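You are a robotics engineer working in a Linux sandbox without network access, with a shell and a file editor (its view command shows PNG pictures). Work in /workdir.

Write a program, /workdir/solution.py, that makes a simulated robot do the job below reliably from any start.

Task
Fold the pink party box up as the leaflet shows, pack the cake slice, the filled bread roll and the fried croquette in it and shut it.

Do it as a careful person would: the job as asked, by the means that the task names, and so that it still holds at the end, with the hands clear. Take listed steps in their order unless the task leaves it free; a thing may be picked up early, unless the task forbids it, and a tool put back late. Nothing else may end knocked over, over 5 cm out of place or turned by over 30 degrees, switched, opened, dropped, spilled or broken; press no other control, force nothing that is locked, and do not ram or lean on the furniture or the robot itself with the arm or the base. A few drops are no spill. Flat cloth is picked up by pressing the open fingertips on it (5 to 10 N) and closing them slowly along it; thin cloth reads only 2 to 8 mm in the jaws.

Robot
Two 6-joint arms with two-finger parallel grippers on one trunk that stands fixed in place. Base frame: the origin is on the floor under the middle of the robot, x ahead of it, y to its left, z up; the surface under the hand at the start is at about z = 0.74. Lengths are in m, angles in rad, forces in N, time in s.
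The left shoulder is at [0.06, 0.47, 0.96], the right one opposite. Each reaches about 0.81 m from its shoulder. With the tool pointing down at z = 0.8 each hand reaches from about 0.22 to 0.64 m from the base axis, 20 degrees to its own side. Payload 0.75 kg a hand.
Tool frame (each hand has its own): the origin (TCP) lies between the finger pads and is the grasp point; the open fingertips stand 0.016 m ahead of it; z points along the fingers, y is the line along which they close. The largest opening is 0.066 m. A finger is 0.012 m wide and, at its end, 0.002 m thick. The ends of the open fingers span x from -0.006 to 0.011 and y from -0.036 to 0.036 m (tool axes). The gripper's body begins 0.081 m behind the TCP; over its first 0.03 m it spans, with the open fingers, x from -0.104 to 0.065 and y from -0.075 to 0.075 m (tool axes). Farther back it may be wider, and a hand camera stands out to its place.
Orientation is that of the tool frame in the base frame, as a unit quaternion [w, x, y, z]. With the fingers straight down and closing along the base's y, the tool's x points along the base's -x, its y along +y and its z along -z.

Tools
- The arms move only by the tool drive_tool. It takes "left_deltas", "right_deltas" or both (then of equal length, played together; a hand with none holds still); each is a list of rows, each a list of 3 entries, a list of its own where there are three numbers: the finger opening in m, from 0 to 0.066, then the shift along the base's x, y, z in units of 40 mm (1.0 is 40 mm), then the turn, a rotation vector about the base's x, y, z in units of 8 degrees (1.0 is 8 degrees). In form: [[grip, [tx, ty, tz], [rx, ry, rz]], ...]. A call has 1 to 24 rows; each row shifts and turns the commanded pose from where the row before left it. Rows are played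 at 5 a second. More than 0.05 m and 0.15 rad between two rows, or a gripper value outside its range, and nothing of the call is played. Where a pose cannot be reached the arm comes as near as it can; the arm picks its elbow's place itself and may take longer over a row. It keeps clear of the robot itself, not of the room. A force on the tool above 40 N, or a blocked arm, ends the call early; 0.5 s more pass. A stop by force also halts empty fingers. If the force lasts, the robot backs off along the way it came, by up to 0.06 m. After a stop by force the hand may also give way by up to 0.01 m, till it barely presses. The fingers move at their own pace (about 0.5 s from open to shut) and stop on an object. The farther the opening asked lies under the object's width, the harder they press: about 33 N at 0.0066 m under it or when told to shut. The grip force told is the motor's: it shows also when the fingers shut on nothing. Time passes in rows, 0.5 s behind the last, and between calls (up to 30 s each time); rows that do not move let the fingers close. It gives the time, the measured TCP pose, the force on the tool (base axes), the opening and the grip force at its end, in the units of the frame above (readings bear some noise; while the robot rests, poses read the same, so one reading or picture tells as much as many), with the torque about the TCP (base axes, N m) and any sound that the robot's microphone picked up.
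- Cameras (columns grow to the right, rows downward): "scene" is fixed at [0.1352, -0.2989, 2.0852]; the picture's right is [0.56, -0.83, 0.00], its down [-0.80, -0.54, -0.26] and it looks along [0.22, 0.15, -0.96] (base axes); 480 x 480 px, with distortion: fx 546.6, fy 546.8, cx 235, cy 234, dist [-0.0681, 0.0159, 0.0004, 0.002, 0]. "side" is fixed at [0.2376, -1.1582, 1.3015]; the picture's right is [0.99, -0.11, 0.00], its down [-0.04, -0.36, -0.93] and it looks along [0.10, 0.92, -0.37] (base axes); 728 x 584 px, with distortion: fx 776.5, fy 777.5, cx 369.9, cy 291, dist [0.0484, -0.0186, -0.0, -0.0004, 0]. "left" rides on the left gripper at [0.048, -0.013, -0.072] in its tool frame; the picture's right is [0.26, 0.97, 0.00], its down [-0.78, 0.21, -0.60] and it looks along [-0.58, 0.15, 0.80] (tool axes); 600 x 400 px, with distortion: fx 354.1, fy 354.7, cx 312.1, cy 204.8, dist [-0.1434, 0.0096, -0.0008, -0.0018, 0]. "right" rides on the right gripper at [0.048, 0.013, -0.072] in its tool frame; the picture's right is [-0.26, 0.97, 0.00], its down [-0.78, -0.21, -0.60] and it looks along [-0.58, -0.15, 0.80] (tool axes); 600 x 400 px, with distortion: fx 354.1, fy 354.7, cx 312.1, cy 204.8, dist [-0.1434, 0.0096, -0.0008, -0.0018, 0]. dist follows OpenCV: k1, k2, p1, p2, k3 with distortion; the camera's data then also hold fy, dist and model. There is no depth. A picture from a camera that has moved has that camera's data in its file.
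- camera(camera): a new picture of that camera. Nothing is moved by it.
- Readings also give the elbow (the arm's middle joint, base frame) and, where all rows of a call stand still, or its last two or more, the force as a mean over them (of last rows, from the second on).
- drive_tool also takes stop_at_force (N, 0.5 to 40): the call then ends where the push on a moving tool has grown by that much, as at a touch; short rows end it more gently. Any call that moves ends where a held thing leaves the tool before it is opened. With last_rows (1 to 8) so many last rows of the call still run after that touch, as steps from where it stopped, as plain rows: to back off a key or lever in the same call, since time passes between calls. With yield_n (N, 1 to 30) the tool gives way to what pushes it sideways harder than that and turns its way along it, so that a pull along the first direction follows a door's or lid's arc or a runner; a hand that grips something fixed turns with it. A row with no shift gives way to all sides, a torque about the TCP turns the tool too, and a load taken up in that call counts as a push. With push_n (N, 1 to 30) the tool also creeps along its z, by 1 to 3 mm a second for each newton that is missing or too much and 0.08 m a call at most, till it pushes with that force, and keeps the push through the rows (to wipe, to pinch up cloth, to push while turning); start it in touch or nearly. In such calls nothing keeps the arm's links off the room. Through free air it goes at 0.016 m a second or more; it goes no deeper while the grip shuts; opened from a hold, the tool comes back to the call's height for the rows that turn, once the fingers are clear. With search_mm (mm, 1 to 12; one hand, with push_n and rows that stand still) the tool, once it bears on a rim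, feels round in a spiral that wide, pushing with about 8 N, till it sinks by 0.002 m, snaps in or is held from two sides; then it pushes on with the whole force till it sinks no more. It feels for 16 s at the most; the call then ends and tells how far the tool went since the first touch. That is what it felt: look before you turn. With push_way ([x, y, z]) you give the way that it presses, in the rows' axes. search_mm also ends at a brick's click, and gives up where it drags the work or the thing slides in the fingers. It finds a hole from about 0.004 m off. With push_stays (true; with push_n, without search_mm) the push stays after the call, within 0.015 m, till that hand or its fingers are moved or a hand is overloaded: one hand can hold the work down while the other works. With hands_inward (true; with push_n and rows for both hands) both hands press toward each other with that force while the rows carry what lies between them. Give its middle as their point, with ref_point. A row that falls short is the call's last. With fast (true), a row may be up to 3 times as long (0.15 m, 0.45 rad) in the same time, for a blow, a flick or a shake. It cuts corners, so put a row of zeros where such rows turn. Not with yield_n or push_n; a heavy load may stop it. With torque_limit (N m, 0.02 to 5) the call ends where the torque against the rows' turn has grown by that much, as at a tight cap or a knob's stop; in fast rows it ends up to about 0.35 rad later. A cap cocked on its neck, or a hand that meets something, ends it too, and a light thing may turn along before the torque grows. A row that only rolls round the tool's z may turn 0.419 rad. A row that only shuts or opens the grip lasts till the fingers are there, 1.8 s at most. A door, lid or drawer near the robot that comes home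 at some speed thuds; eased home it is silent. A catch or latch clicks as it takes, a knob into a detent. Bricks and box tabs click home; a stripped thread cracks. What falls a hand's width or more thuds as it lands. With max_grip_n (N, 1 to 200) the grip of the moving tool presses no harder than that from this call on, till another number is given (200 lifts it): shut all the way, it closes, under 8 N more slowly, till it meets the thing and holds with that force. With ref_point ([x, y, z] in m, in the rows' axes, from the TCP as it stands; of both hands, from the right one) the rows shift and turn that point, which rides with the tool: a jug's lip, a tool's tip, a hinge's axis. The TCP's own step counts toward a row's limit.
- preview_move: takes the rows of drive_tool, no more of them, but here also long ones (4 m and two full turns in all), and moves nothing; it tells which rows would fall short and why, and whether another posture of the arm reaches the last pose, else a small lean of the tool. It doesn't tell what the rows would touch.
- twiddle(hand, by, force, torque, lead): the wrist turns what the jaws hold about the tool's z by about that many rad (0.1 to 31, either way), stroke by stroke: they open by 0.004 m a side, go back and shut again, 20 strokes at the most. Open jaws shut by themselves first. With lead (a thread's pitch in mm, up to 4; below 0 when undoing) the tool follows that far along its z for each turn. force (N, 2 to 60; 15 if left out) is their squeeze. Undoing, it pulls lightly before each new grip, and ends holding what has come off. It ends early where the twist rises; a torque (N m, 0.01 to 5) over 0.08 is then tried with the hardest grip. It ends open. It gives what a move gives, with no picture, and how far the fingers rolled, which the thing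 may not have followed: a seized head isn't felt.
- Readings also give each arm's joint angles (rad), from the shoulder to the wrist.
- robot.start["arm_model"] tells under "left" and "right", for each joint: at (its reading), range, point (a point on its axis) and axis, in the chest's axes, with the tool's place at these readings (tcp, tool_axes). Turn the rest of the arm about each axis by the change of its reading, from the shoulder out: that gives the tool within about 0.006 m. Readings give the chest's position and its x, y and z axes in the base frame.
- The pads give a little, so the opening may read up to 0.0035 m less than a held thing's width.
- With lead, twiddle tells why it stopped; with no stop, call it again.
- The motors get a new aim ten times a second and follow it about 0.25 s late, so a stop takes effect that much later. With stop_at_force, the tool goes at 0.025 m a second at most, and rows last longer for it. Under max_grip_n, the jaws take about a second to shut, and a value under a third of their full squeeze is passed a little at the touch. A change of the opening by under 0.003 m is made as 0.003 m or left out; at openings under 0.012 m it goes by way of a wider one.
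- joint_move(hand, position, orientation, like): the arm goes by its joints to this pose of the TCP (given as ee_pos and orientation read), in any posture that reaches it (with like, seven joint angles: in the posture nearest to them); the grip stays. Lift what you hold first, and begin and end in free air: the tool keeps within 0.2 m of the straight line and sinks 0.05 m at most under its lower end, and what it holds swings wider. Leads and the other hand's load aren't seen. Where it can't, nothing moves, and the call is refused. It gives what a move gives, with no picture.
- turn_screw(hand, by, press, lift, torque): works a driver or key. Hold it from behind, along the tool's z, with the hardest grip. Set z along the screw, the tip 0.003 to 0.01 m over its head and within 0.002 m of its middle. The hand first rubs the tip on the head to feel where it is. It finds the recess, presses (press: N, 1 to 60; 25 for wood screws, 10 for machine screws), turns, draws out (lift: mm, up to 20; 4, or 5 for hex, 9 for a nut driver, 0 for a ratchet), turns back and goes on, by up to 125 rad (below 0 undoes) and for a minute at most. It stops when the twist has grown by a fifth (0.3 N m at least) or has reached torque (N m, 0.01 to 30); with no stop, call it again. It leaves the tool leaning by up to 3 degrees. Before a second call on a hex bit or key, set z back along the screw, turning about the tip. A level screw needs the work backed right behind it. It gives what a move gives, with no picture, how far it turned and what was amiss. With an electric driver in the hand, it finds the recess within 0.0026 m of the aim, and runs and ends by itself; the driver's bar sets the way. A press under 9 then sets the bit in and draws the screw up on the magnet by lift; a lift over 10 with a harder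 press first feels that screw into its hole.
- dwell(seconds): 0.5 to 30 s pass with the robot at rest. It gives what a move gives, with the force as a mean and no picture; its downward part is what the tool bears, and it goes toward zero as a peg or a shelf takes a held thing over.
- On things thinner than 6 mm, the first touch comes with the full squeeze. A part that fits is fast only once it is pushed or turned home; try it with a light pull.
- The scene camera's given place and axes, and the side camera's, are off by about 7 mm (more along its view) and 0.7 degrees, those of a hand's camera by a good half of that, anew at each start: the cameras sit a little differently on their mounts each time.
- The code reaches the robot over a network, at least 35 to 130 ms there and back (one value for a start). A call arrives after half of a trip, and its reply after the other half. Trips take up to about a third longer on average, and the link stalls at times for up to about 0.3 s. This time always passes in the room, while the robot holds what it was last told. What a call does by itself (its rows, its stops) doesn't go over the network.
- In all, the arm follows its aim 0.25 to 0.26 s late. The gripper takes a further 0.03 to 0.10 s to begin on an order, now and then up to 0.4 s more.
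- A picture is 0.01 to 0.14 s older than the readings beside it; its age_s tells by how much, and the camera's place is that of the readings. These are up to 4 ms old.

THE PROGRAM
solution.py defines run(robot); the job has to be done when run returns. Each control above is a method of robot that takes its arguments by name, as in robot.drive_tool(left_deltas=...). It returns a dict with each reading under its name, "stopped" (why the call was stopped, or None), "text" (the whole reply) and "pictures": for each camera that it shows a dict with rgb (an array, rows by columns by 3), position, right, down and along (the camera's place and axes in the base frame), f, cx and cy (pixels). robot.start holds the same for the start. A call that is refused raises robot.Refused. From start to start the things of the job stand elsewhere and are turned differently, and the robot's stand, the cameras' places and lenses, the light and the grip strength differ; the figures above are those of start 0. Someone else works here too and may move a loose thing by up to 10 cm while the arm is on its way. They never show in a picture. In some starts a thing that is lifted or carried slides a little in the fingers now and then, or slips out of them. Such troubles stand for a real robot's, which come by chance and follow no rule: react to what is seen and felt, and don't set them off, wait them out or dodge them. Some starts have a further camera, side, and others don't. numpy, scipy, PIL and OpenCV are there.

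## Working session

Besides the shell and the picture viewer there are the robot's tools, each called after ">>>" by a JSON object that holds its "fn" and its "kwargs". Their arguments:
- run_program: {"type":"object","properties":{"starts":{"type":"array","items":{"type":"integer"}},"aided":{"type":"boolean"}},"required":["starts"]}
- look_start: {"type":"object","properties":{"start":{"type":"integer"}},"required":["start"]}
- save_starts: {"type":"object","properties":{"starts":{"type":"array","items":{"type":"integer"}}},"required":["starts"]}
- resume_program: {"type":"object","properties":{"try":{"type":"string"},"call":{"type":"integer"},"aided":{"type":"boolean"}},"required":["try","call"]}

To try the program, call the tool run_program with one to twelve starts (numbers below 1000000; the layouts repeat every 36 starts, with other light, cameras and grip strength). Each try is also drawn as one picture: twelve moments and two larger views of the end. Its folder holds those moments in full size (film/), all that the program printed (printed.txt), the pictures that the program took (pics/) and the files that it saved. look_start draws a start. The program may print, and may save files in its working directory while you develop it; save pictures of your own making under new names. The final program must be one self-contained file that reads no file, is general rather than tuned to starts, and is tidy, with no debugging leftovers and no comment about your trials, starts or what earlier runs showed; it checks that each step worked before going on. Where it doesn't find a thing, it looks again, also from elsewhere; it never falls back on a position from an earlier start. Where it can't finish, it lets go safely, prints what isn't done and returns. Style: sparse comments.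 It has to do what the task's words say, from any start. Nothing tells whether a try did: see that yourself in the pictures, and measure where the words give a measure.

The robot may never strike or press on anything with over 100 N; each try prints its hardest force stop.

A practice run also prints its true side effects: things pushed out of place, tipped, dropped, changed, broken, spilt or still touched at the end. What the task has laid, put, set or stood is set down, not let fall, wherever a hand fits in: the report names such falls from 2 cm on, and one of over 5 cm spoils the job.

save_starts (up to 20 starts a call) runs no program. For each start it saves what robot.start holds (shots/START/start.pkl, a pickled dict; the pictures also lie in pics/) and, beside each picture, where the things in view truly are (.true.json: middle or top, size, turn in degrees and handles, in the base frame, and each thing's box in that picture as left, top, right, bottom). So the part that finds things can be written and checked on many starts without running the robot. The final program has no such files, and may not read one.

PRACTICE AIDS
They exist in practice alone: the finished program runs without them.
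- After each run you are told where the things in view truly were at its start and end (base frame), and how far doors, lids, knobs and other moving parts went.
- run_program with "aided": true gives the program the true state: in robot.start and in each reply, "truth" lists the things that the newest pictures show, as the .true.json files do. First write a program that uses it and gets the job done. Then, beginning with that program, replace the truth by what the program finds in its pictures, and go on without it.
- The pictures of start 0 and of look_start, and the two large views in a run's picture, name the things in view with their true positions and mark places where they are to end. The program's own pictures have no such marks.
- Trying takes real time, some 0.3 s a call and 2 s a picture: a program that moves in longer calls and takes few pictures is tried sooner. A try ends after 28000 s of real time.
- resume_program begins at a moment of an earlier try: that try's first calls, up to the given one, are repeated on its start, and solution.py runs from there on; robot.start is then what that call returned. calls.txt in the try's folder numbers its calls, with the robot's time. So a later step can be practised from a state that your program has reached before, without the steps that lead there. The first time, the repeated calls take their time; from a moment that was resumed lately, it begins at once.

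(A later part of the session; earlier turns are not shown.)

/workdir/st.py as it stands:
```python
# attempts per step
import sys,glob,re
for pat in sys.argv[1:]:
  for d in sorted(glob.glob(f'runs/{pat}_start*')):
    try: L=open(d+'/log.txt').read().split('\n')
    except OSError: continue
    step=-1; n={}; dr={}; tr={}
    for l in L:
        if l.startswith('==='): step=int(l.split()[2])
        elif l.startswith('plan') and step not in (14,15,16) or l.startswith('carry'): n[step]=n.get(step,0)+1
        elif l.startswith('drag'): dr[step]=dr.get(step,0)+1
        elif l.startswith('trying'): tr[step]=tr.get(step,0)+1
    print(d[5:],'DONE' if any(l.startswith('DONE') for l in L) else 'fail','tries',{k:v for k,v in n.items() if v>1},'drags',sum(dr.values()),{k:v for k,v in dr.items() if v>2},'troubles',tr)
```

```bash
cd /workdir && python3 st.py 080 && cp -r dev old/dev_080 && cat dev/core.py dev/model.py dev/plan.py
```

```text
080_start17 DONE tries {1: 2, 2: 2} drags 6 {} troubles {}
080_start18 DONE tries {1: 3, 2: 2} drags 6 {} troubles {1: 1}
080_start19 DONE tries {1: 3, 2: 2} drags 7 {} troubles {}
080_start2 DONE tries {1: 3, 2: 2, 16: 3} drags 6 {} troubles {16: 2}
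080_start22 DONE tries {1: 3, 2: 2} drags 6 {} troubles {}
080_start30 DONE tries {2: 2} drags 6 {} troubles {}
080_start31 DONE tries {2: 2} drags 6 {} troubles {}
080_start32 DONE tries {2: 2, 12: 2} drags 6 {} troubles {}
import copy
from contextlib import suppress
from functools import partial
from itertools import product

import cv2
import numpy as np
from scipy.spatial import ConvexHull
from scipy.spatial.transform import Rotation as Rot

D = np.pi / 180
X, Y, Z = np.eye(3)
TABLE = 740.0            # all lengths are in mm
TIP = np.array([2.7, 0, 16.3])      # the point between the fingertips, in the tool frame
OPEN = 66.0


class Trouble(Exception):
    """A step went wrong in a way that another try may mend."""


def unit(v):
    v = np.asarray(v, float)
    return v / np.linalg.norm(v)


def rot(axis, deg):
    x, y, z = unit(axis)
    k = np.array([[0, -z, y], [z, 0, -x], [-y, x, 0]])
    return np.eye(3) + np.sin(deg * D) * k + (1 - np.cos(deg * D)) * k @ k


def rotvec(R):
    return Rot.from_matrix(R).as_rotvec()


def turn(v):
    return Rot.from_rotvec(v).as_matrix()


def frame(z, y):
    z = unit(z)
    y = unit(y - z * (y @ z))
    return np.column_stack([np.cross(y, z), y, z])


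def sin(deg):
    return np.sin(deg * D)


def cos(deg):
    return np.cos(deg * D)


def wrap(deg):
    return (deg + 180) % 360 - 180


JOINTS = [0, 1, 3, 4, 5, 6]


class Kinematics:
    """Six joints to the point between the fingertips, and back."""

    def __init__(self, model, chest):
        self.at = np.array(model['at'])[JOINTS]
        self.range = np.array(model['range'])[JOINTS]
        self.points = (np.array(model['point'])[JOINTS] + chest) * 1000
        self.axes = np.array([unit(a) for a in np.array(model['axis'])[JOINTS]])
        u, _, v = np.linalg.svd(np.array(model['tool_axes']).T)
        self.R = u @ v
        self.tip = (np.array(model['tcp']) + chest) * 1000 + self.R @ TIP
        self.shoulder, elbow, wrist = self.points[[1, 2, 4]]
        self.upper, self.fore = np.linalg.norm(elbow - self.shoulder), np.linalg.norm(wrist - elbow)
        self.hand = self.R.T @ (self.tip - wrist)
        self.angles = self.arm_angles(wrist)

    def forward(self, q):
        R, t, A, P = np.eye(3), np.zeros(3), [], []
        for axis, point, Ri in zip(self.axes, self.points, turn(self.axes * (q - self.at)[:, None])):
            A.append(R @ axis)
            P.append(R @ point + t)
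            t, R = t + R @ (point - Ri @ point), R @ Ri
        p = R @ self.tip + t
        return p, R @ self.R, np.vstack([np.cross(A, p - np.array(P)).T, np.transpose(A)])

    def reach(self, p, R):
        return np.linalg.norm(p - R @ self.hand - self.shoulder)

    def arm_angles(self, wrist):
        d = wrist - self.shoulder
        a, b, c = self.upper, self.fore, min(np.linalg.norm(d), self.upper + self.fore - 1)
        rise = np.arctan2(d[2], np.hypot(d[0], d[1])) + np.arccos((a * a + c * c - b * b) / (2 * a * c))
        return np.array([np.arctan2(d[1], d[0]) * self.axes[0, 2], -rise, -np.arccos((a * a + b * b - c * c) / (2 * a * b))])

    def inverse(self, p, R, near=None):
        q = self.at.copy()
        q[:3] += self.arm_angles(p - R @ self.hand) - self.angles
        q[3:] = 0
        _, R0, J = self.forward(q)
        roll, pitch, last = J[3:, 3:].T
        B = frame(roll, pitch)
        a, b, c = Rot.from_matrix(B.T @ R @ R0.T @ B).as_euler('ZYZ')
        options = [np.array([a, b, c]), np.array([a + np.pi, -b, c + np.pi])]
        goal = np.zeros(3) if near is None else near[3:]
        options = [goal + (o * [1, 1, np.sign(roll @ last)] - goal + np.pi) % (2 * np.pi) - np.pi for o in options]
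        q[3:] = options[0] if near is None else min(options, key=lambda o: np.abs(o - goal).sum())
        for _ in range(2):
            p1, R1, J = self.forward(q)
            J[:3] /= 1000
            step = J.T @ np.linalg.solve(J @ J.T + 1e-5 * np.eye(6), np.r_[(p - p1) / 1000, rotvec(R @ R1.T)])
            q += np.clip(step, -0.02, 0.02)
        return q


class Arm:
    """Turns wanted fingertip poses and forces into rows, allowing for the joints' sag and friction."""
    FRICTION = np.array([[1.8, 2, 8.3, 2.5, 2, 5], [0.006, 0.021, 0, 0, 0, 0]]) * 1e-3      # at no reach, and per mm
    SAG = np.array([0, 63, 0, 0, 40, 0]) * 1e-6
    STIFFNESS = np.array([97, 230, 300, 50, 160, 20]) * 1e3

    def __init__(self, start, name):
        self.name = name
        self.kin = Kinematics(start['arm_model'][name], np.array(start['chest position']))
        self.side = np.sign(self.kin.shoulder[1])
        self.offset, self.limits = np.zeros(6), self.kin.range.T       # offset: true joint angles less the read ones
        self.bias, self.slack, self.friction = np.zeros((3, 6))
        self.read(start)
        self.grip, self.holding = min(OPEN, self.width), False
        self.resync(True)

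    def read(self, reply):
        w, x, y, z = reply[self.name + '_orientation']
        R = Rot.from_quat([x, y, z, w]).as_matrix()
        tip = np.array(reply[self.name + '_ee_pos']) * 1000 + R @ TIP
        self.q = self.kin.inverse(tip, R, np.array(reply[self.name + '_joint angles'])[JOINTS]) + self.offset
        self.tip, self.R, _ = self.kin.forward(self.q)
        self.width = reply[self.name + '_grip_width'] * 1000

    def commanded(self, q, J):
        return self.kin.forward(q + self.SAG * J[2] - self.bias - self.offset + self.friction * self.slack)[:2]

    def resync(self, free):
        """Tell the commanded pose from the measured one, which is exact only at rest in free air."""
        self.aim_q, self.loaded_q, self.push, self.synced = self.q.copy(), self.q.copy(), np.zeros(3), free
        self.command = self.commanded(self.q, self.kin.forward(self.q)[2])

    def correct(self, offset):
        change, self.offset = offset - self.offset, offset.copy()
        self.limits = self.kin.range.T + [np.maximum(offset, 0), np.minimum(offset, 0)]
        self.q, self.aim_q, self.loaded_q = self.q + change, self.aim_q + change, self.loaded_q + change
        self.tip, self.R, _ = self.kin.forward(self.q)

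    def learn(self, most=22):
        """At rest in free air, the error that is left trims later moves."""
        if not self.synced:
            self.resync(True)
        elif np.linalg.norm(self.tip - self.aim()[0]) > most:
            self.synced = False
            raise Trouble(f'the {self.name} hand is held up')
        change = np.clip(self.bias + (self.q - self.aim_q) * [0.85, 0.6, 0.55, 0.8, 0.6, 0.75], -2.5 * D, 2.5 * D) - self.bias
        self.bias, self.aim_q, self.loaded_q = self.bias + change, self.aim_q + change, self.loaded_q + change

    def aim(self):
        return self.kin.forward(self.aim_q)[:2]

    def above(self, p, R, height):
        """The point over p at that height or more, drawn in as far as the arm's reach asks."""
        p = np.r_[p[:2], max(p[2], TABLE + height)]
        return p + unit((self.kin.shoulder - p) * [1, 1, 0]) * max(self.kin.reach(p, R) - 594, 0) * 1.1

    def upright(self, p, R, rest, near):
        """The joints at the rest pose, with the hand stood up from this pose without a spin."""
        q, tilt = self.kin.inverse(p, R, near), np.cross(R[:, 2], -Z)
        for t in (0.25, 0.5, 0.75, 1):
            q = self.kin.inverse(p + (rest - p) * t, turn(tilt / np.sinc(np.arccos(min(-R[2, 2], 1)) / np.pi) * t) @ R, q)
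        return np.clip(q, self.limits[0] + 0.3, self.limits[1] - 0.3)

    def row(self, p, R, grip, push):
        q = np.clip(self.kin.inverse(p, R, self.aim_q), self.limits[0] + 0.03, self.limits[1] - 0.03)
        J = self.kin.forward(q)[2]
        loaded = q + push @ J[:3] / self.STIFFNESS
        self.slack = np.clip(self.slack + (loaded - self.loaded_q) / 0.002, -1, 1)
        self.aim_q, self.loaded_q, self.grip, self.push = q, loaded, grip, push
        self.friction = [1, abs(J[2, 1])] @ self.FRICTION
        (p0, R0), (p1, R1) = self.command, self.commanded(loaded, J)
        shift, spin = p1 - p0 - (R1 - R0) @ TIP, rotvec(R1 @ R0.T)
        k = max(1, np.linalg.norm(shift) / 49.5, np.linalg.norm(spin) / 0.149)
        R1 = turn(spin / k) @ R0
        self.command = p0 + shift / k + (R1 - R0) @ TIP, R1
        return [float(np.clip(grip, 0, OPEN)) / 1000, list(shift / k / 40), list(spin / k / (8 * D))]


def at(p=None, R=None, grip=None, push=(0, 0, 0), step=None):
    """A waypoint; what is None stays as it was. step is the longest shift of a row on the way there."""
    return p, R, grip, np.array(push, float), step


class Motion:
    def __init__(self, robot, start):
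        self.robot, self.clicks = robot, 0
        self.arms = self.left, self.right = Arm(start, 'left'), Arm(start, 'right')

    def go(self, ways, step=30, hold=0, free=False, **options):
        """Play waypoints, {arm: [...]}, in step, then rest for hold rows. After a free move the rest error trims later moves."""
        now = {a: (*a.aim(), a.grip, a.push) for a in ways}
        rows = {a: [] for a in ways}
        for i in range(max(map(len, ways.values()))):
            goal, n = dict(now), 1
            for a, way in ways.items():
                if i < len(way):
                    p, R, _, push = now[a]
                    *goal[a], longest = [old if new is None else new for new, old in zip(way[i], (*now[a], step))]
                    n = max(n, np.linalg.norm(goal[a][0] - p) / longest, np.linalg.norm(rotvec(goal[a][1] @ R.T)) / (7.5 * D),
                            np.linalg.norm(goal[a][3] - push) / 5)
            n = int(np.ceil(n - 1e-3))
            for a in ways:
                (p, R, grip, push), (p1, R1, grip1, push1) = now[a], goal[a]
                spin = rotvec(R1 @ R.T)
                rows[a] += [a.row(p + (p1 - p) * t, turn(spin * t) @ R, grip + (grip1 - grip) * t, push + (push1 - push) * t)
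                            for t in np.arange(1, n + 1) / n]
            now = goal
        for a in ways:
            rows[a] += [[rows[a][-1][0], [0, 0, 0], [0, 0, 0]]] * hold
        for part in np.array_split(np.arange(len(rows[a])), -(-len(rows[a]) // 24)):
            self.drive({a: rows[a][part[0]:part[-1] + 1] for a in ways}, **options)
        for a in ways if free else ():
            a.learn()

    def drive(self, rows, **options):
        try:
            reply = self.robot.drive_tool(**{a.name + '_deltas': rows[a] for a in rows}, **options)
            for a in self.arms:
                a.read(reply)
        except self.robot.Refused as refusal:
            reply = {'stopped': None, 'text': f'out of reach: {refusal}'}
        self.clicks += reply['text'].count('click')
        if reply['stopped'] or 'out of reach' in reply['text']:
            for a in self.arms if reply['stopped'] else rows:
                a.resync(False)
            raise Trouble(reply['stopped'] or 'a pose is out of reach')

    def shut(self, arm, force):
        arm.holding = True
        self.go({arm: [at(grip=0)]}, hold=7, max_grip_n=force)

    def open(self, arm, grip):
        self.go({arm: [at(grip=grip)]}, hold=3, max_grip_n=200)
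        arm.holding = False

    def let_go(self):
        """Open the hands that hold something, and draw both back along their fingers."""
        for arm in self.arms:
            if arm.holding or 2 < arm.width < 22:
                self.open(arm, min(arm.width + 22, OPEN))
        back = {arm: arm.tip - arm.R[:, 2] * min(TABLE + 90 - arm.tip[2], 70) for arm in self.arms if arm.tip[2] < TABLE + 85}
        if back:
            self.go({arm: [at(arm.tip, arm.R), at(arm.above(p, arm.R, 0))] for arm, p in back.items()}, step=20)

    def travel(self, goals, height):
        """Free move, {arm: (p, R, grip)}: up to that height, by way of the arm's upright rest pose, and down to p."""
        ways, spins = {}, {}
        for a, (p, R, grip) in goals.items():
            rest = np.array([370, 225 * a.side, TABLE + max(height, 120)])
            p0, R0 = a.aim()
            spins[a] = a.upright(p0, R0, rest, a.aim_q), a.upright(p, R, rest, None)
            ways[a] = ([at(a.above(p0, R0, height), step=25), at(rest, a.kin.forward(spins[a][0])[1])],
                       [at(a.above(p, R, height), R, grip), at(p, step=25)])
        n = 1 + int(max(abs(q1 - q0).max() for q0, q1 in spins.values()) / 1.5)
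        for a, (q0, q1) in spins.items():
            ways[a] = ways[a][0] + [at(R=a.kin.forward(q)[1]) for q in np.linspace(q0, q1, n + 1)[1:]] + ways[a][1]
        self.go(ways, step=40, free=True)
def mirrored(half):
    return half + [(-x, y) for x, y in half[::-1]]


def blank_panels():
    """name: (parent, a point of the crease, the way away from it, outline), in the flat blank's axes."""
    panels = {
        'base': (None, None, None, mirrored([(81.5, -66.6), (81.5, 66.7)])),
        'front': ('base', (0, -66.6), (0, -1), mirrored([(80.5, -124.5), (80.5, -66.6)])),
        'top': ('front', (0, -124.5), (0, -1), mirrored([(79.5, -131.5), (79.5, -124.5)])),
        'inner': ('top', (0, -131.5), (0, -1), mirrored([(28, -188), (29, -190.5), (63, -190.5), (64, -188), (78, -188), (79, -131.5)])),
        'back': ('base', (0, 66.7), (0, 1), mirrored([(80.5, 66.7), (80.5, 124.6)])),
        'lid': ('back', (0, 124.6), (0, 1), mirrored([(77.2, 124.6), (77.2, 247.1)])),
        'flap': ('lid', (0, 247.1), (0, 1), mirrored([(72, 247.1), (59, 296.7)]))}
    for s in (-1, 1):
        def side(points, e=1):
            return [(s * x, e * y) for x, y in points]
        panels['side', s] = ('base', (s * 81.5, 0), (s, 0), side([(81.5, -63.2), (139.7, -63.2), (139.7, 63.2), (81.5, 63.2)]))
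        panels['wing', s] = ('lid', (s * 77.2, 0), (s, 0),
                             side([(77.2, 128), (96, 138), (111, 151), (122, 166), (127, 183), (127, 219), (77.2, 240)]))
        for e in (-1, 1):
            panels['ear', s, e] = (('side', s), (0, e * 63.2), (0, e),
                                   side([(83.5, 63.2), (139.7, 63.2), (139.7, 104), (129, 122.2), (83.5, 122.2)], e))
    return panels


PANELS = blank_panels()
LEAVES = [name for name in PANELS if name == 'flap' or name[0] in ('side', 'ear', 'wing')]
MIDDLE = np.array([0, 54, 0])


def panel_frames(angles):
    """Each panel's turn and shift from the flat blank, at these fold angles."""
    frames = {}
    for name, (parent, point, out, _) in PANELS.items():
        if parent is None:
            frames[name] = np.eye(3), np.zeros(3)
            continue
        R0, t0 = frames[parent]
        R, c = rot((out[1], -out[0], 0), angles.get(name, 0)), np.r_[point, 1.5]
        frames[name] = R0 @ R, t0 + R0 @ (c - R @ c)
    return frames


class Pose:
    """Where the blank lies; called with a point in the blank's axes, it gives that point in the base frame."""

    def __init__(self, x, y, yaw):
        self.c, self.yaw, self.R = np.array([x, y, TABLE]), yaw, rot(Z, yaw)
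        self.x, self.y = self.R[:, 0], self.R[:, 1]

    def __call__(self, x, y, z=0):
        return self.c + self.R @ np.array([x, y, z], float)

    def carried(self, other, p):
        """Where a point that goes with the blank in this pose lies in the other."""
        return other.c + (p - self.c) @ self.R @ other.R.T

    def near(self, other, shift, turned):
        return np.linalg.norm(other.c - self.c) < shift and abs(wrap(other.yaw - self.yaw)) < turned

    def towards(self, other, share):
        return centred(self(*MIDDLE) * (1 - share) + other(*MIDDLE) * share, self.yaw + wrap(other.yaw - self.yaw) * share)


def centred(middle, yaw):
    return Pose(*(middle - rot(Z, yaw) @ MIDDLE)[:2], yaw)


def panel_points(box, angles, names):
    clouds = [np.zeros((0, 3))]
    for name, (R, t) in panel_frames(angles).items():
        if name in names:
            outline = np.array(PANELS[name][3])
            edge = np.vstack([np.linspace(a, b, int(np.linalg.norm(b - a) / 8) + 2) for a, b in zip(outline, np.roll(outline, 1, 0))])
            points = np.vstack([edge, (edge[::2] + outline.mean(0)) / 2])
            clouds.append((np.c_[points, np.full(len(points), 1.5)] @ R.T + t) @ box.R.T + box.c)
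    return np.vstack(clouds)


def on_panel(box, name, angles, x, y, z=0):
    """A point of the flat blank, on the outside of the card unless z is given, at these fold angles."""
    R, t = panel_frames(angles)[name]
    return box(*(R @ (x, y, z) + t))
PLATFORM = 184.0, 833.0      # front edge and top of the robot's own base plate
COLUMN = 90.0       # radius of the column beneath that plate


def lean(toward, deg):
    return rot(np.cross(Z, toward), deg)


def down(bulk):
    """Fingers down, with the hand's bulky side (tool -x) facing that way."""
    return frame(-Z, np.cross(Z, bulk))


def heading(deg):
    return np.array([cos(deg), sin(deg), 0])


def home(arm, p):
    d = arm.kin.shoulder - p
    return np.arctan2(d[1], d[0]) / D


def pad(R, side, grip=OPEN):
    """From the tip of the finger on that side to the point between the tips."""
    return -np.sign(side @ R[:, 1]) * R[:, 1] * grip / 2


def hand_blocks(grip):
    """The hand as blocks (x, y and z ranges) about the point between the tips: body first, then fingers."""
    blocks = [(-22, 22, -75, 75, -113, -88), (22, 65, -18, 18, -110, -80), (-104, -55, -22, 22, -145, -108),
              (-55, 30, -30, 30, -150, -113), (-28, 28, -28, 28, -240, -150)]
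    for w, y0, y1, z0, z1 in ((12, 1, 11, -25, -12), (17, 3, 17, -38, -25), (22, 4, 24, -52, -38), (26, 5, 31, -88, -52)):
        blocks += [(-w, w, grip / 2 + y0, grip / 2 + y1, z0, z1), (-w, w, -grip / 2 - y1, -grip / 2 - y0, z0, z1)]
    blocks = np.array(blocks, float).reshape(-1, 3, 2)
    return blocks.mean(2), np.diff(blocks)[..., 0] / 2


GRID = np.array([(x, y, z) for x in (-1, 0, 1) for y in (-1, -0.5, 0, 0.5, 1) for z in (-1, 0, 1)])


def block_gap(local, centres, halves):
    d = np.abs(local[:, None] - centres) - halves
    return np.min(np.linalg.norm(np.maximum(d, 0), axis=2) + np.minimum(d.max(2), 0), initial=99)


def jaw_gap(points, p, R, grip):
    """How far these points stay from the fingertips and from the room between the fingers."""
    return block_gap((points - p) @ R, [(0, 0, -45)], (7, grip / 2 + 2, 45))


class Hand:
    def __init__(self, p, R, grip):
        self.p, self.R = p, R
        self.centres, self.halves = hand_blocks(grip)
        self.points = (self.centres[:, None] + self.halves[:, None] * GRID).reshape(-1, 3) @ R.T + p
        self.body = self.points[:5 * len(GRID)]

    def gap(self, points, blocks=slice(None)):
        local = (points - self.p) @ self.R
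        return block_gap(local[np.linalg.norm(local + 100 * Z, axis=1) < 200], self.centres[blocks], self.halves[blocks])


class Option:
    """One way for an arm to do a step, with the smallest margin (mm) that it leaves."""
    reach, margin, graze, line, linked, shared, hands = 592, 99, 4, 0, True, None, None

    def __init__(self, arm, poses, cost=0.0, **data):
        self.arm, self.poses, self.cost = arm, poses, cost
        self.__dict__.update(data)
        self.p, self.R, self.grip = poses[0]

    def margins(self, table, things, worked):
        kin, q = self.arm.kin, None
        self.why = 'given'  #DEV
        yield self.margin
        self.why = 'reach'  #DEV
        yield self.reach - max(kin.reach(p, R) for p, R, _ in self.poses)
        for i, pose in enumerate(self.poses):
            hand = Hand(*pose)
            self.hands.append(hand)
            self.why = 'platform'  #DEV
            yield np.maximum(hand.points[:, 0] - PLATFORM[0], hand.points[:, 2] - PLATFORM[1]).min() - 10
            self.why = 'table'  #DEV
            yield min(hand.body[:, 2].min() - TABLE - 5, table.room(hand.points))
            self.why = 'things'  #DEV
            yield min(hand.gap(things[min(i, len(things) - 1)]) + self.graze, hand.gap(worked, slice(5)))
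        for p, R, _ in self.poses:
            q = kin.inverse(p, R, q if self.linked else None)
            self.why = 'j' + str(np.argmin((q - self.arm.limits) * [[1], [-1]]))  #DEV
            yield min(np.min((q - self.arm.limits) * [[1], [-1]]) / D * 2 - 7, q[4] / D - 10)

    def rate(self, table, things, worked=np.zeros((0, 3)), least=-10):
        """things: what the hand must miss, pose by pose. worked: what its fingers alone may touch."""
        if self.hands is None:
            self.hands = []
            why = 'given'  #DEV
            for margin in self.margins(table, things, worked):
                if margin < self.margin: why = self.why  #DEV
                self.margin = min(self.margin, margin)
                if margin <= least:
                    self.margin = -np.inf
                    break
            self.why = why  #DEV
        return self

    @property
    def merit(self):
        return worth(self.margin) - self.cost


def worth(margin):
    return min(margin, 18) - max(10 - margin, 0)


def ranked(options):
    return sorted((o for o in options if o.margin > -np.inf), key=lambda o: -o.merit)


def choose(workers, holders, match, rate, least=-10):
    """The best matching pair of options that keeps the hands apart, after its smallest margin."""
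    best, choice, holders, most = -np.inf, (-np.inf, None, None), sorted(holders, key=lambda o: o.cost), worth(99)
    for w in ranked(workers):
        for h in holders:
            if w.merit + 2 * most - h.cost <= best:
                break
            if w.arm is not h.arm and match(w, h) and w.merit + rate(h).merit + most > best:
                apart = min(min(a.gap(h.hands[0].points), h.hands[0].gap(a.points)) for a in w.hands[:w.shared]) - 8
                if w.merit + h.merit + worth(apart) > best and apart > least:
                    best, choice = w.merit + h.merit + worth(apart), (min(w.margin, h.margin, apart), w, h)
    return choice
```

```bash
cd /workdir && cat dev/see.py
```

```text
CREASES = list(PANELS)[1:]


def outline_samples(spacing=6):
    """Points along every panel's outline: its number, the point, and the way out of the panel there."""
    rows = []
    for number, (_, _, _, outline) in enumerate(PANELS.values()):
        corners = np.array(outline, float)
        sense = np.sign(cv2.contourArea(corners.astype(np.float32), True))
        for a, b in zip(corners, np.roll(corners, -1, 0)):
            n, (dx, dy) = int(np.linalg.norm(b - a) / spacing), unit(b - a)
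            rows += [(number, *(a + (b - a) * (i + 0.5) / n), 0, dy * sense, -dx * sense, 0) for i in range(n)]
    rows = np.array(rows)
    return rows[:, 0].astype(int), rows[:, 1:4], rows[:, 4:]


PANEL_OF, EDGE_POINTS, EDGE_OUT = outline_samples()


def sample(image, pixels):
    pixels = pixels.astype(np.float32)
    return cv2.remap(image, pixels[..., 0], pixels[..., 1], cv2.INTER_LINEAR, borderMode=cv2.BORDER_REPLICATE)


class Picture:
    def __init__(self, data, arm=None):
        self.name, self.arm = arm.name if arm else 'scene', arm
        self.rgb = cv2.GaussianBlur(data['rgb'].astype(np.float32), (0, 0), 0.7) + 4
        self.size = np.array(self.rgb.shape[1::-1])
        self.balance(np.ones(3))
        self.K = np.array([[data['f'], 0, data['cx']], [0, data.get('fy', data['f']), data['cy']], [0, 0, 1]])
        self.dist = np.array(data.get('dist', np.zeros(5)), float)
        self.mount = np.array(data['position']) * 1000, frame(np.array(data['along']), np.array(data['down']))
        if arm:
            self.q = arm.q - arm.offset
            p, R, _ = arm.kin.forward(self.q)
            self.mount = R.T @ (self.mount[0] - p), R.T @ self.mount[1]

    def balance(self, white):
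        r, g, b = (self.rgb / white.astype(np.float32)).transpose(2, 0, 1)
        self.light = (r + g + b) / 3
        self.yellow = ((r + g) / 2 - b) / self.light
        self.pink = (r + 1.7 * b - 2.7 * g) / self.light - 0.6 * np.maximum(self.yellow - 0.15, 0)
        self.light /= np.percentile(self.light, 85)

    def bare(self, pixels):
        return self.shows(pixels) & (sample(self.light, pixels) > 0.55) & (np.abs(sample(self.yellow, pixels)) < 0.15)

    def table_colour(self):
        _, pixels, seen = self.plan(0, (420, 50), (110, 500), 5)
        bright = seen & (sample(self.light, pixels) > 0.6) & (sample(self.yellow, pixels) < 0.45)
        pink = sample(self.pink, pixels)[bright]
        return np.median(sample(self.rgb, pixels)[bright][pink <= np.percentile(pink, 25)], 0)

    def place(self, error, offset=None):
        """Put the camera where it truly is, given the errors of its mount and of the arm's joints."""
        p, R = self.arm.kin.forward(self.q + offset)[:2] if self.arm else (np.zeros(3), np.eye(3))
        self.p, self.R = p + R @ (self.mount[0] + error[:3]), R @ turn(error[3:]) @ self.mount[1]

    def project(self, points):
        local = (points - self.p) @ self.R
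        xy = local[..., :2] / np.maximum(local[..., 2:], 1)
        xy /= np.maximum(1, np.linalg.norm(xy, axis=-1, keepdims=True) / 1.5)
        x, y = xy[..., 0], xy[..., 1]
        k1, k2, p1, p2, k3 = self.dist
        r = x * x + y * y
        radial = 1 + r * (k1 + r * (k2 + r * k3))
        return np.stack([x * radial + 2 * p1 * x * y + p2 * (r + 2 * x * x),
                         y * radial + p1 * (r + 2 * y * y) + 2 * p2 * x * y], -1) * self.K[[0, 1], [0, 1]] + self.K[:2, 2]

    def shows(self, pixels):
        return ((pixels > 4) & (pixels < self.size - 5)).all(-1)

    def plan(self, height, centre, half, step):
        """A level grid of points, with the pixels that show them and whether these lie in the picture."""
        axes = [c + np.arange(-h, h + 1e-3, step) for c, h in zip(centre, half)]
        grid = np.stack(np.meshgrid(*axes, [TABLE + height], indexing='ij'), -1)[:, :, 0]
        pixels = self.project(grid)
        return grid, pixels, self.shows(pixels)

    def edges(self, pixels, normals, reach):
        """How far out along each normal the card ends against the table, and whether it does so clearly."""
        steps = np.arange(-reach - 5, reach + 6)
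        line = pixels[:, None] + normals[:, None] * steps[:, None]
        pink, light = sample(self.pink, line), sample(self.light, line)

        def part(values, *offsets):
            return np.mean([values[:, 5 + k:len(steps) - 5 + k] for k in offsets], 0)

        drop = part(pink, -3, -2, -1) - part(pink, 1, 2, 3)
        good = (drop > 0.17) & (part(pink, -3, -2) > 0.15) & (np.minimum(part(light, 3, 4), part(light, 5)) > 0.45)
        good &= self.shows(line[:, 5:-5])
        best = np.argmax(good * drop * (1 - 0.5 * np.abs(steps[5:-5]) / reach), 1)
        slope = np.maximum(-np.diff(np.take_along_axis(pink, best[:, None] + np.arange(2, 9), 1)), 0) ** 2 + 1e-9
        return steps[5 + best] + slope @ np.arange(-2.5, 3) / slope.sum(1), good[np.arange(len(best)), best]


class Estimate:
    """The blank's pose and fold angles with the errors of the cameras and joints, in one Kalman filter."""
    BOX, FOLDS = np.arange(3), np.arange(3, 18)
    CAMERA = {'scene': np.arange(18, 24), 'left': np.arange(24, 30), 'right': np.arange(30, 36)}
    OFFSET = {'left': np.arange(36, 42), 'right': np.arange(42, 48)}
    DELTA = np.r_[np.full(18, 0.1), np.tile([0.1] * 3 + [1e-4] * 3, 3), np.full(12, 1e-4)]

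    def __init__(self):
        self.x = np.zeros(48)
        self.P = np.diag(np.r_[500, 500, 90, [0.3] * 15, 7, 7, 12, [0.7 * D] * 3, ([3.5, 3.5, 6] + [0.4 * D] * 3) * 2,
                               np.array([1.5, 1, 1, 3.5, 2, 3] * 2) * D] ** 2)

    @property
    def box(self):
        return Pose(*self.x[self.BOX])

    @property
    def angles(self):
        return dict(zip(CREASES, self.x[self.FOLDS]))

    def put(self, index, values, spread):
        self.x[index] = values
        self.P[index], self.P[:, index] = 0, 0
        self.loosen(index, spread)

    def loosen(self, index, spread):
        self.P[index, index] += np.square(spread)

    def fold(self, angles, spread=8):
        self.put(self.FOLDS[[CREASES.index(name) for name in angles]], list(angles.values()), spread)

    def place(self, picture, x=None):
        x = self.x if x is None else x
        picture.place(x[self.CAMERA[picture.name]], x[self.OFFSET[picture.name]] if picture.arm else None)
        return picture

    def frames(self, x):
        box = Pose(*x[self.BOX])
        R, t = map(np.array, zip(*panel_frames(dict(zip(CREASES, x[self.FOLDS]))).values()))
        return box.R @ R, t @ box.R.T + box.c

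    def silhouette(self, picture, x):
        """The mask of the card's faces, and the outline samples on its rim: number, point, normal and pixels per mm."""
        R, t = self.frames(x)
        inside = np.einsum('ni,ni->n', R[:, :, 2], self.place(picture, x).p - t) > 1.5
        local, R, t = EDGE_POINTS + Z * 3 * inside[PANEL_OF, None], R[PANEL_OF], t[PANEL_OF]
        points = np.einsum('nij,nj->ni', R, local) + t
        pixels = picture.project(points)
        mask = np.zeros(picture.size[::-1], np.uint8)
        for number in range(len(PANELS)):
            cv2.fillPoly(mask, [np.round(pixels[PANEL_OF == number] * 8).astype(np.int32)], 1, shift=3)
        out, along = (picture.project(points + np.einsum('nij,nj->ni', R, way)) - pixels for way in (EDGE_OUT, np.cross(Z, EDGE_OUT)))
        normals = along[:, ::-1] * [1, -1] / (np.linalg.norm(along, axis=1, keepdims=True) + 1e-9)
        normals *= np.sign(np.sum(normals * out, 1, keepdims=True))
        scale = picture.K[0, 0] / np.linalg.norm(points - picture.p, axis=1)
        steps = np.c_[-2 - scale, -4 - scale, 2 + 2 * scale, 3 + 4 * scale, 4 + 7 * scale]
        cover = sample(mask, pixels[:, None] + normals[:, None] * steps[..., None])
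        rim = np.nonzero(picture.shows(pixels) & (cover == [1, 1, 0, 0, 0]).all(1))[0]
        return mask, rim, local[rim], normals[rim], scale[rim]

    def fit(self, picture):
        """Fit the card's rim to the picture, if it fits. Gives how many rim samples agree and how many don't."""
        x, prior, reach = self.x, np.linalg.inv(self.P), None
        active = np.r_[self.BOX, self.FOLDS, self.CAMERA[picture.name], self.OFFSET.get(picture.name, self.BOX[:0])]
        while reach is None or reach > 2:
            _, rim, local, normals, scale = self.silhouette(picture, x)
            if len(rim) < 8:
                return 0, 0

            def pixels(x):
                R, t = self.frames(x)
                return self.place(picture, x).project(np.einsum('nij,nj->ni', R[PANEL_OF[rim]], local) + t[PANEL_OF[rim]])

            now, J = pixels(x), np.zeros((len(rim), len(x)))
            for i in active:
                J[:, i] = np.sum((pixels(x + np.eye(len(x))[i] * self.DELTA[i]) - now) * normals, 1) / self.DELTA[i]
            reach = reach * 0.6 if reach else min(4 + 2.5 * np.percentile(np.sum(J @ self.P * J, 1), 85) ** 0.5, 70)
            miss, found = picture.edges(now, normals, max(int(reach), 3))
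            noise, rest = 0.4 + 0.5 * scale, miss
            for k in (3, 2, 1.5, 1, 1):
                weights = found / (3 * noise + reach / 3) ** 2 / (1 + (rest / (noise + reach / 4) / k) ** 2) ** 2
                P = np.linalg.inv(prior + J.T * weights @ J)
                new = self.x + P @ (J.T * weights) @ (miss + J @ (x - self.x))
                rest = miss - J @ (new - x)
            x = new
        across = pixels(x)[:, None] + normals[:, None] * np.outer(3 + 2 * noise, (-1, 1))[..., None]
        pink, light = sample(picture.pink, across).T, sample(picture.light, across).T
        agree = found & (np.abs(rest) < 2.5 * noise)
        differ = ~agree & ((pink[0] < 0.12) & (light[0] > 0.62) | (pink[1] > 0.2) & (light[1] > 0.4))
        self.debug = pixels(x), agree, differ, (x - self.x) @ prior @ (x - self.x)  #DEV
        agree, differ, surprise = agree.sum(), differ.sum(), (x - self.x) @ prior @ (x - self.x)
        if agree < 12 + 1.5 * differ or surprise > 60:
            return 0, differ + agree * (surprise > 60)
        self.x, self.P = x, (P + P.T) / 2
        return agree, differ

    def measure(self, pictures, name):
        """Swing a panel to where its free edges lie on edges in the pictures, also against other card."""
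        (_, point, out, _), number = PANELS[name], list(PANELS).index(name)
        free = (PANEL_OF == number) & ((EDGE_POINTS[:, :2] - point) @ out > 12) & ((np.abs(EDGE_POINTS[:, 0]) > 90) | (name == 'flap'))
        angles, box = np.arange(-60, 131, 3), self.box
        frames = [panel_frames({**self.angles, name: a})[name] for a in angles]
        points, ahead = (np.array([(EDGE_POINTS[free] + Z * 1.5 + way) @ R.T + t for R, t in frames]) @ box.R.T + box.c
                         for way in (0, np.cross(Z, EDGE_OUT[free])))
        score = 0.05 * (np.abs(angles - self.angles[name]) < 20)
        for picture in map(self.place, pictures):
            pixels = picture.project(points)
            along = picture.project(ahead) - pixels
            reach = 1 + 2 * picture.K[0, 0] / np.linalg.norm(points - picture.p, axis=2, keepdims=True)
            across = along[..., ::-1] * [1, -1] / (np.linalg.norm(along, axis=2, keepdims=True) + 1e-9) * reach
            light = np.array([sample(picture.light, pixels + across * k) for k in np.linspace(-1, 1, 7)])
            contrast = np.minimum(np.ptp(np.log(light), axis=0) / 0.18, 1) * (light.min(0) > 0.3) * picture.shows(pixels)
            score += contrast.mean(1) / len(pictures)
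        best = angles[score > score.max() - 0.03].mean()
        self.scores[name] = round(best), round(score.max(), 2), round(score[np.abs(angles - best) > 20].max(), 2)  #DEV
        if score.max() > max(0.55, 0.12 + score[np.abs(angles - best) > 20].max()):
            self.fold({name: best}, 3)

    scores = {}  #DEV

    def search(self, picture, yaws):
        """The pose at which the card's shape best covers what is pink, found in a plan view at 4 mm a pixel."""
        grid, pixels, seen = self.place(picture).plan(3, (450, 100), (600, 800), 4)
        votes = np.where(sample(picture.pink, pixels) > 0.17, 1.0, -1.0 * (sample(picture.light, pixels) > 0.6)) * seen
        i, j, found = 135, 200, []
        for yaw in yaws:
            shape = sample(self.silhouette(picture, np.r_[grid[i, j, :2], yaw, self.x[3:]])[0], pixels[i - 80:i + 81, j - 80:j + 81])
            score = cv2.matchTemplate(votes.astype(np.float32), shape.astype(np.float32), cv2.TM_CCORR) / shape.sum()
            found.append((score.max(), *grid[80:-80, 80:-80].reshape(-1, 3)[score.argmax(), :2], yaw))
        return max(found)


def blobs(mask, joined=None):
    count, labels = cv2.connectedComponents((mask if joined is None else joined).astype(np.uint8))
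    return [mask & (labels == i) for i in range(1, count)]


def grown(mask, radius):
    return cv2.distanceTransform((~mask).astype(np.uint8), cv2.DIST_L2, 5) <= radius


def square(size):
    return np.ones((int(size), int(size)), np.uint8)


class Table:
    """The table's near and right edges and the leaflet that stands on it, from a scene picture."""

    def __init__(self, picture, blank):
        grid, pixels, seen = picture.plan(0, (550, 0), (400, 700), 4)
        x, y, top = grid[:, 0, 0], grid[0, :, 1], picture.bare(pixels)
        self.near = x[(top[:, (y > -300) & (y < 400)].mean(1) < 0.25) & (x < 400)].max(initial=x[0])
        self.right = y[(top[(x > self.near + 20) & (x < 650)].mean(0) < 0.2) & (y < -250)].max(initial=y[0])
        prints = seen & (sample(picture.pink, pixels) > 0.15) & ~grown(sample(blank, pixels) > 0, 5)
        prints &= (grid[..., 0] > self.near + 200) & (grid[..., 1] > self.right + 40)
        prints = cv2.erode(prints.astype(np.uint8), square(3)) > 0
        if prints.sum() < 100:
            raise Trouble('the leaflet is not in view')
        hull = ConvexHull(grid[max(blobs(prints, grown(prints, 11)), key=np.sum)][:, :2])
        nx, ny, _ = hull.equations[np.argmax(-hull.equations[:, 0] * np.ptp(hull.points[hull.simplices, 1], axis=1))]
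        self.faces = np.array([(nx, ny), (-ny, nx), (ny, -nx)])
        self.bounds = (hull.points @ self.faces.T).max(0) + (24, 45, 30)

    def widen(self, picture):
        """Follow the top to the right in a further picture, since it may run out of the scene camera's view."""
        grid, pixels, _ = picture.plan(0, (480, self.right - 80), (160, 80), 4)
        top = picture.bare(pixels) & (np.abs(sample(picture.pink, pixels)) < 0.15)
        self.right = grid[0, top.mean(0) < 0.2, 1].max(initial=self.right - 160)

    def room(self, points):
        """How far these points stay from the leaflet, which leans back and reaches beyond its drawings."""
        return (points[:, :2] @ self.faces.T - self.bounds + (points[:, 2:] - TABLE) * (0.5, 0, 0)).max(1).min()


class Food:
    SIZES = {'cake slice': (54, 42, 28, 1), 'bread roll': (51, 51, 28, 25), 'croquette': (58, 24, 21, 9)}  # with the corner radius

    def __init__(self, kind, centre, axis):
        self.kind, self.centre, self.axis = kind, np.r_[centre[:2], TABLE], axis
        self.length, self.width, self.height, corner = self.SIZES[kind]
        half = np.array([self.length, self.width]) / 2
        flat = np.stack(np.meshgrid(*np.linspace(-half, half, 9).T), -1).reshape(-1, 2)
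        core = np.clip(flat, corner - half, half - corner)
        flat = core + (flat - core) / np.maximum(np.linalg.norm(flat - core, axis=1, keepdims=True) / corner, 1)
        self.points = self.centre + flat @ [axis, np.cross(Z, axis)] + Z * (self.height - min(corner, 6))

    def inside(self, box):
        return (np.abs((self.centre - box.c) @ box.R) < (80, 62, 1)).all()

    def carried(self, box, other):
        return Food(self.kind, box.carried(other, self.centre), other.R @ box.R.T @ self.axis)

    def gap(self, points):
        return np.linalg.norm(self.points[:, None, :2] - points[:, :2], axis=2).min(initial=999)


def patch_shape(points, smear=np.zeros(3)):
    """A patch's middle, long axis, length and width, less the smear of its height in a slanted view."""
    values, vectors = np.linalg.eigh((np.cov(points.T) - np.outer(smear, smear) / 16)[:2, :2])
    return points.mean(0), np.r_[vectors[:, 1], 0], *(4 * np.sqrt(np.maximum(values[::-1], 1)))


def find_cake(picture, table, *window):
    """By the row of three blue dots on its icing."""
    grid, pixels, seen = picture.plan(30, *window)
    step, turns = window[-1], np.array([rot(Z, a) for a in range(0, 180, 6)])
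    blue = np.where(sample(picture.light, pixels) > 0.5, -sample(picture.yellow, pixels), -1).astype(np.float32)
    seen &= (grid[..., 0] > table.near) & (grid[..., 1] > table.right)
    spots = np.argwhere(seen & (blue > 0.04) & (cv2.morphologyEx(blue, cv2.MORPH_TOPHAT, square(16 / step)) > 0.02))[:30000]
    if not len(spots):
        return []
    pattern = np.array([(x, y, 0) for y in (0, -12, 12) for x in (-15, 0, 15)]) @ turns.transpose(0, 2, 1)
    values = sample(blue, (spots[:, None] + pattern[..., :2].reshape(-1, 2) / step)[..., ::-1]).reshape(-1, len(turns), 9)
    score = (values[..., :3].min(2) - np.maximum(values[..., 3:].max(2), 0)) * (values.min(2) > -0.3)
    spot, way = np.unravel_index(score.argmax(), score.shape)
    if score.max() < 0.025:
        return []
    near = (np.abs((grid - grid[tuple(spots[spot])]) @ turns[way])[..., :2] < (24, 11)).all(2)
    dots = near & (blue > values[spot, way, :3].min() - score.max() / 2)
    return [Food('cake slice', *patch_shape(grid[dots])[:2])]


def find_foods(picture, table, centre=(480, -30), half=(300, 600), step=2):
    """The foods in view; the roll and the croquette show as a round and a long orange patch."""
    cake = find_cake(picture, table, centre, half, step)
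    grid, pixels, seen = picture.plan(14, centre, half, step)
    seen &= (grid[..., 0] > table.near) & (grid[..., 1] > table.right)
    mask = seen & (sample(picture.yellow, pixels) > 0.45) & (sample(picture.light, pixels) > 0.25)
    foods = list(cake)
    for patch in blobs(cv2.morphologyEx(mask.astype(np.uint8), cv2.MORPH_OPEN, square(10 / step)) > 0):
        ray = grid[patch].mean(0) - picture.p
        middle, axis, length, width = patch_shape(grid[patch], 24 * ray / ray[2])
        if 42 < length < 75 and width > 17 and all(f.gap(middle[None]) > 10 for f in cake):
            foods.append(Food('bread roll', middle, X) if width > 38 else Food('croquette', middle, axis))
    return foods
```

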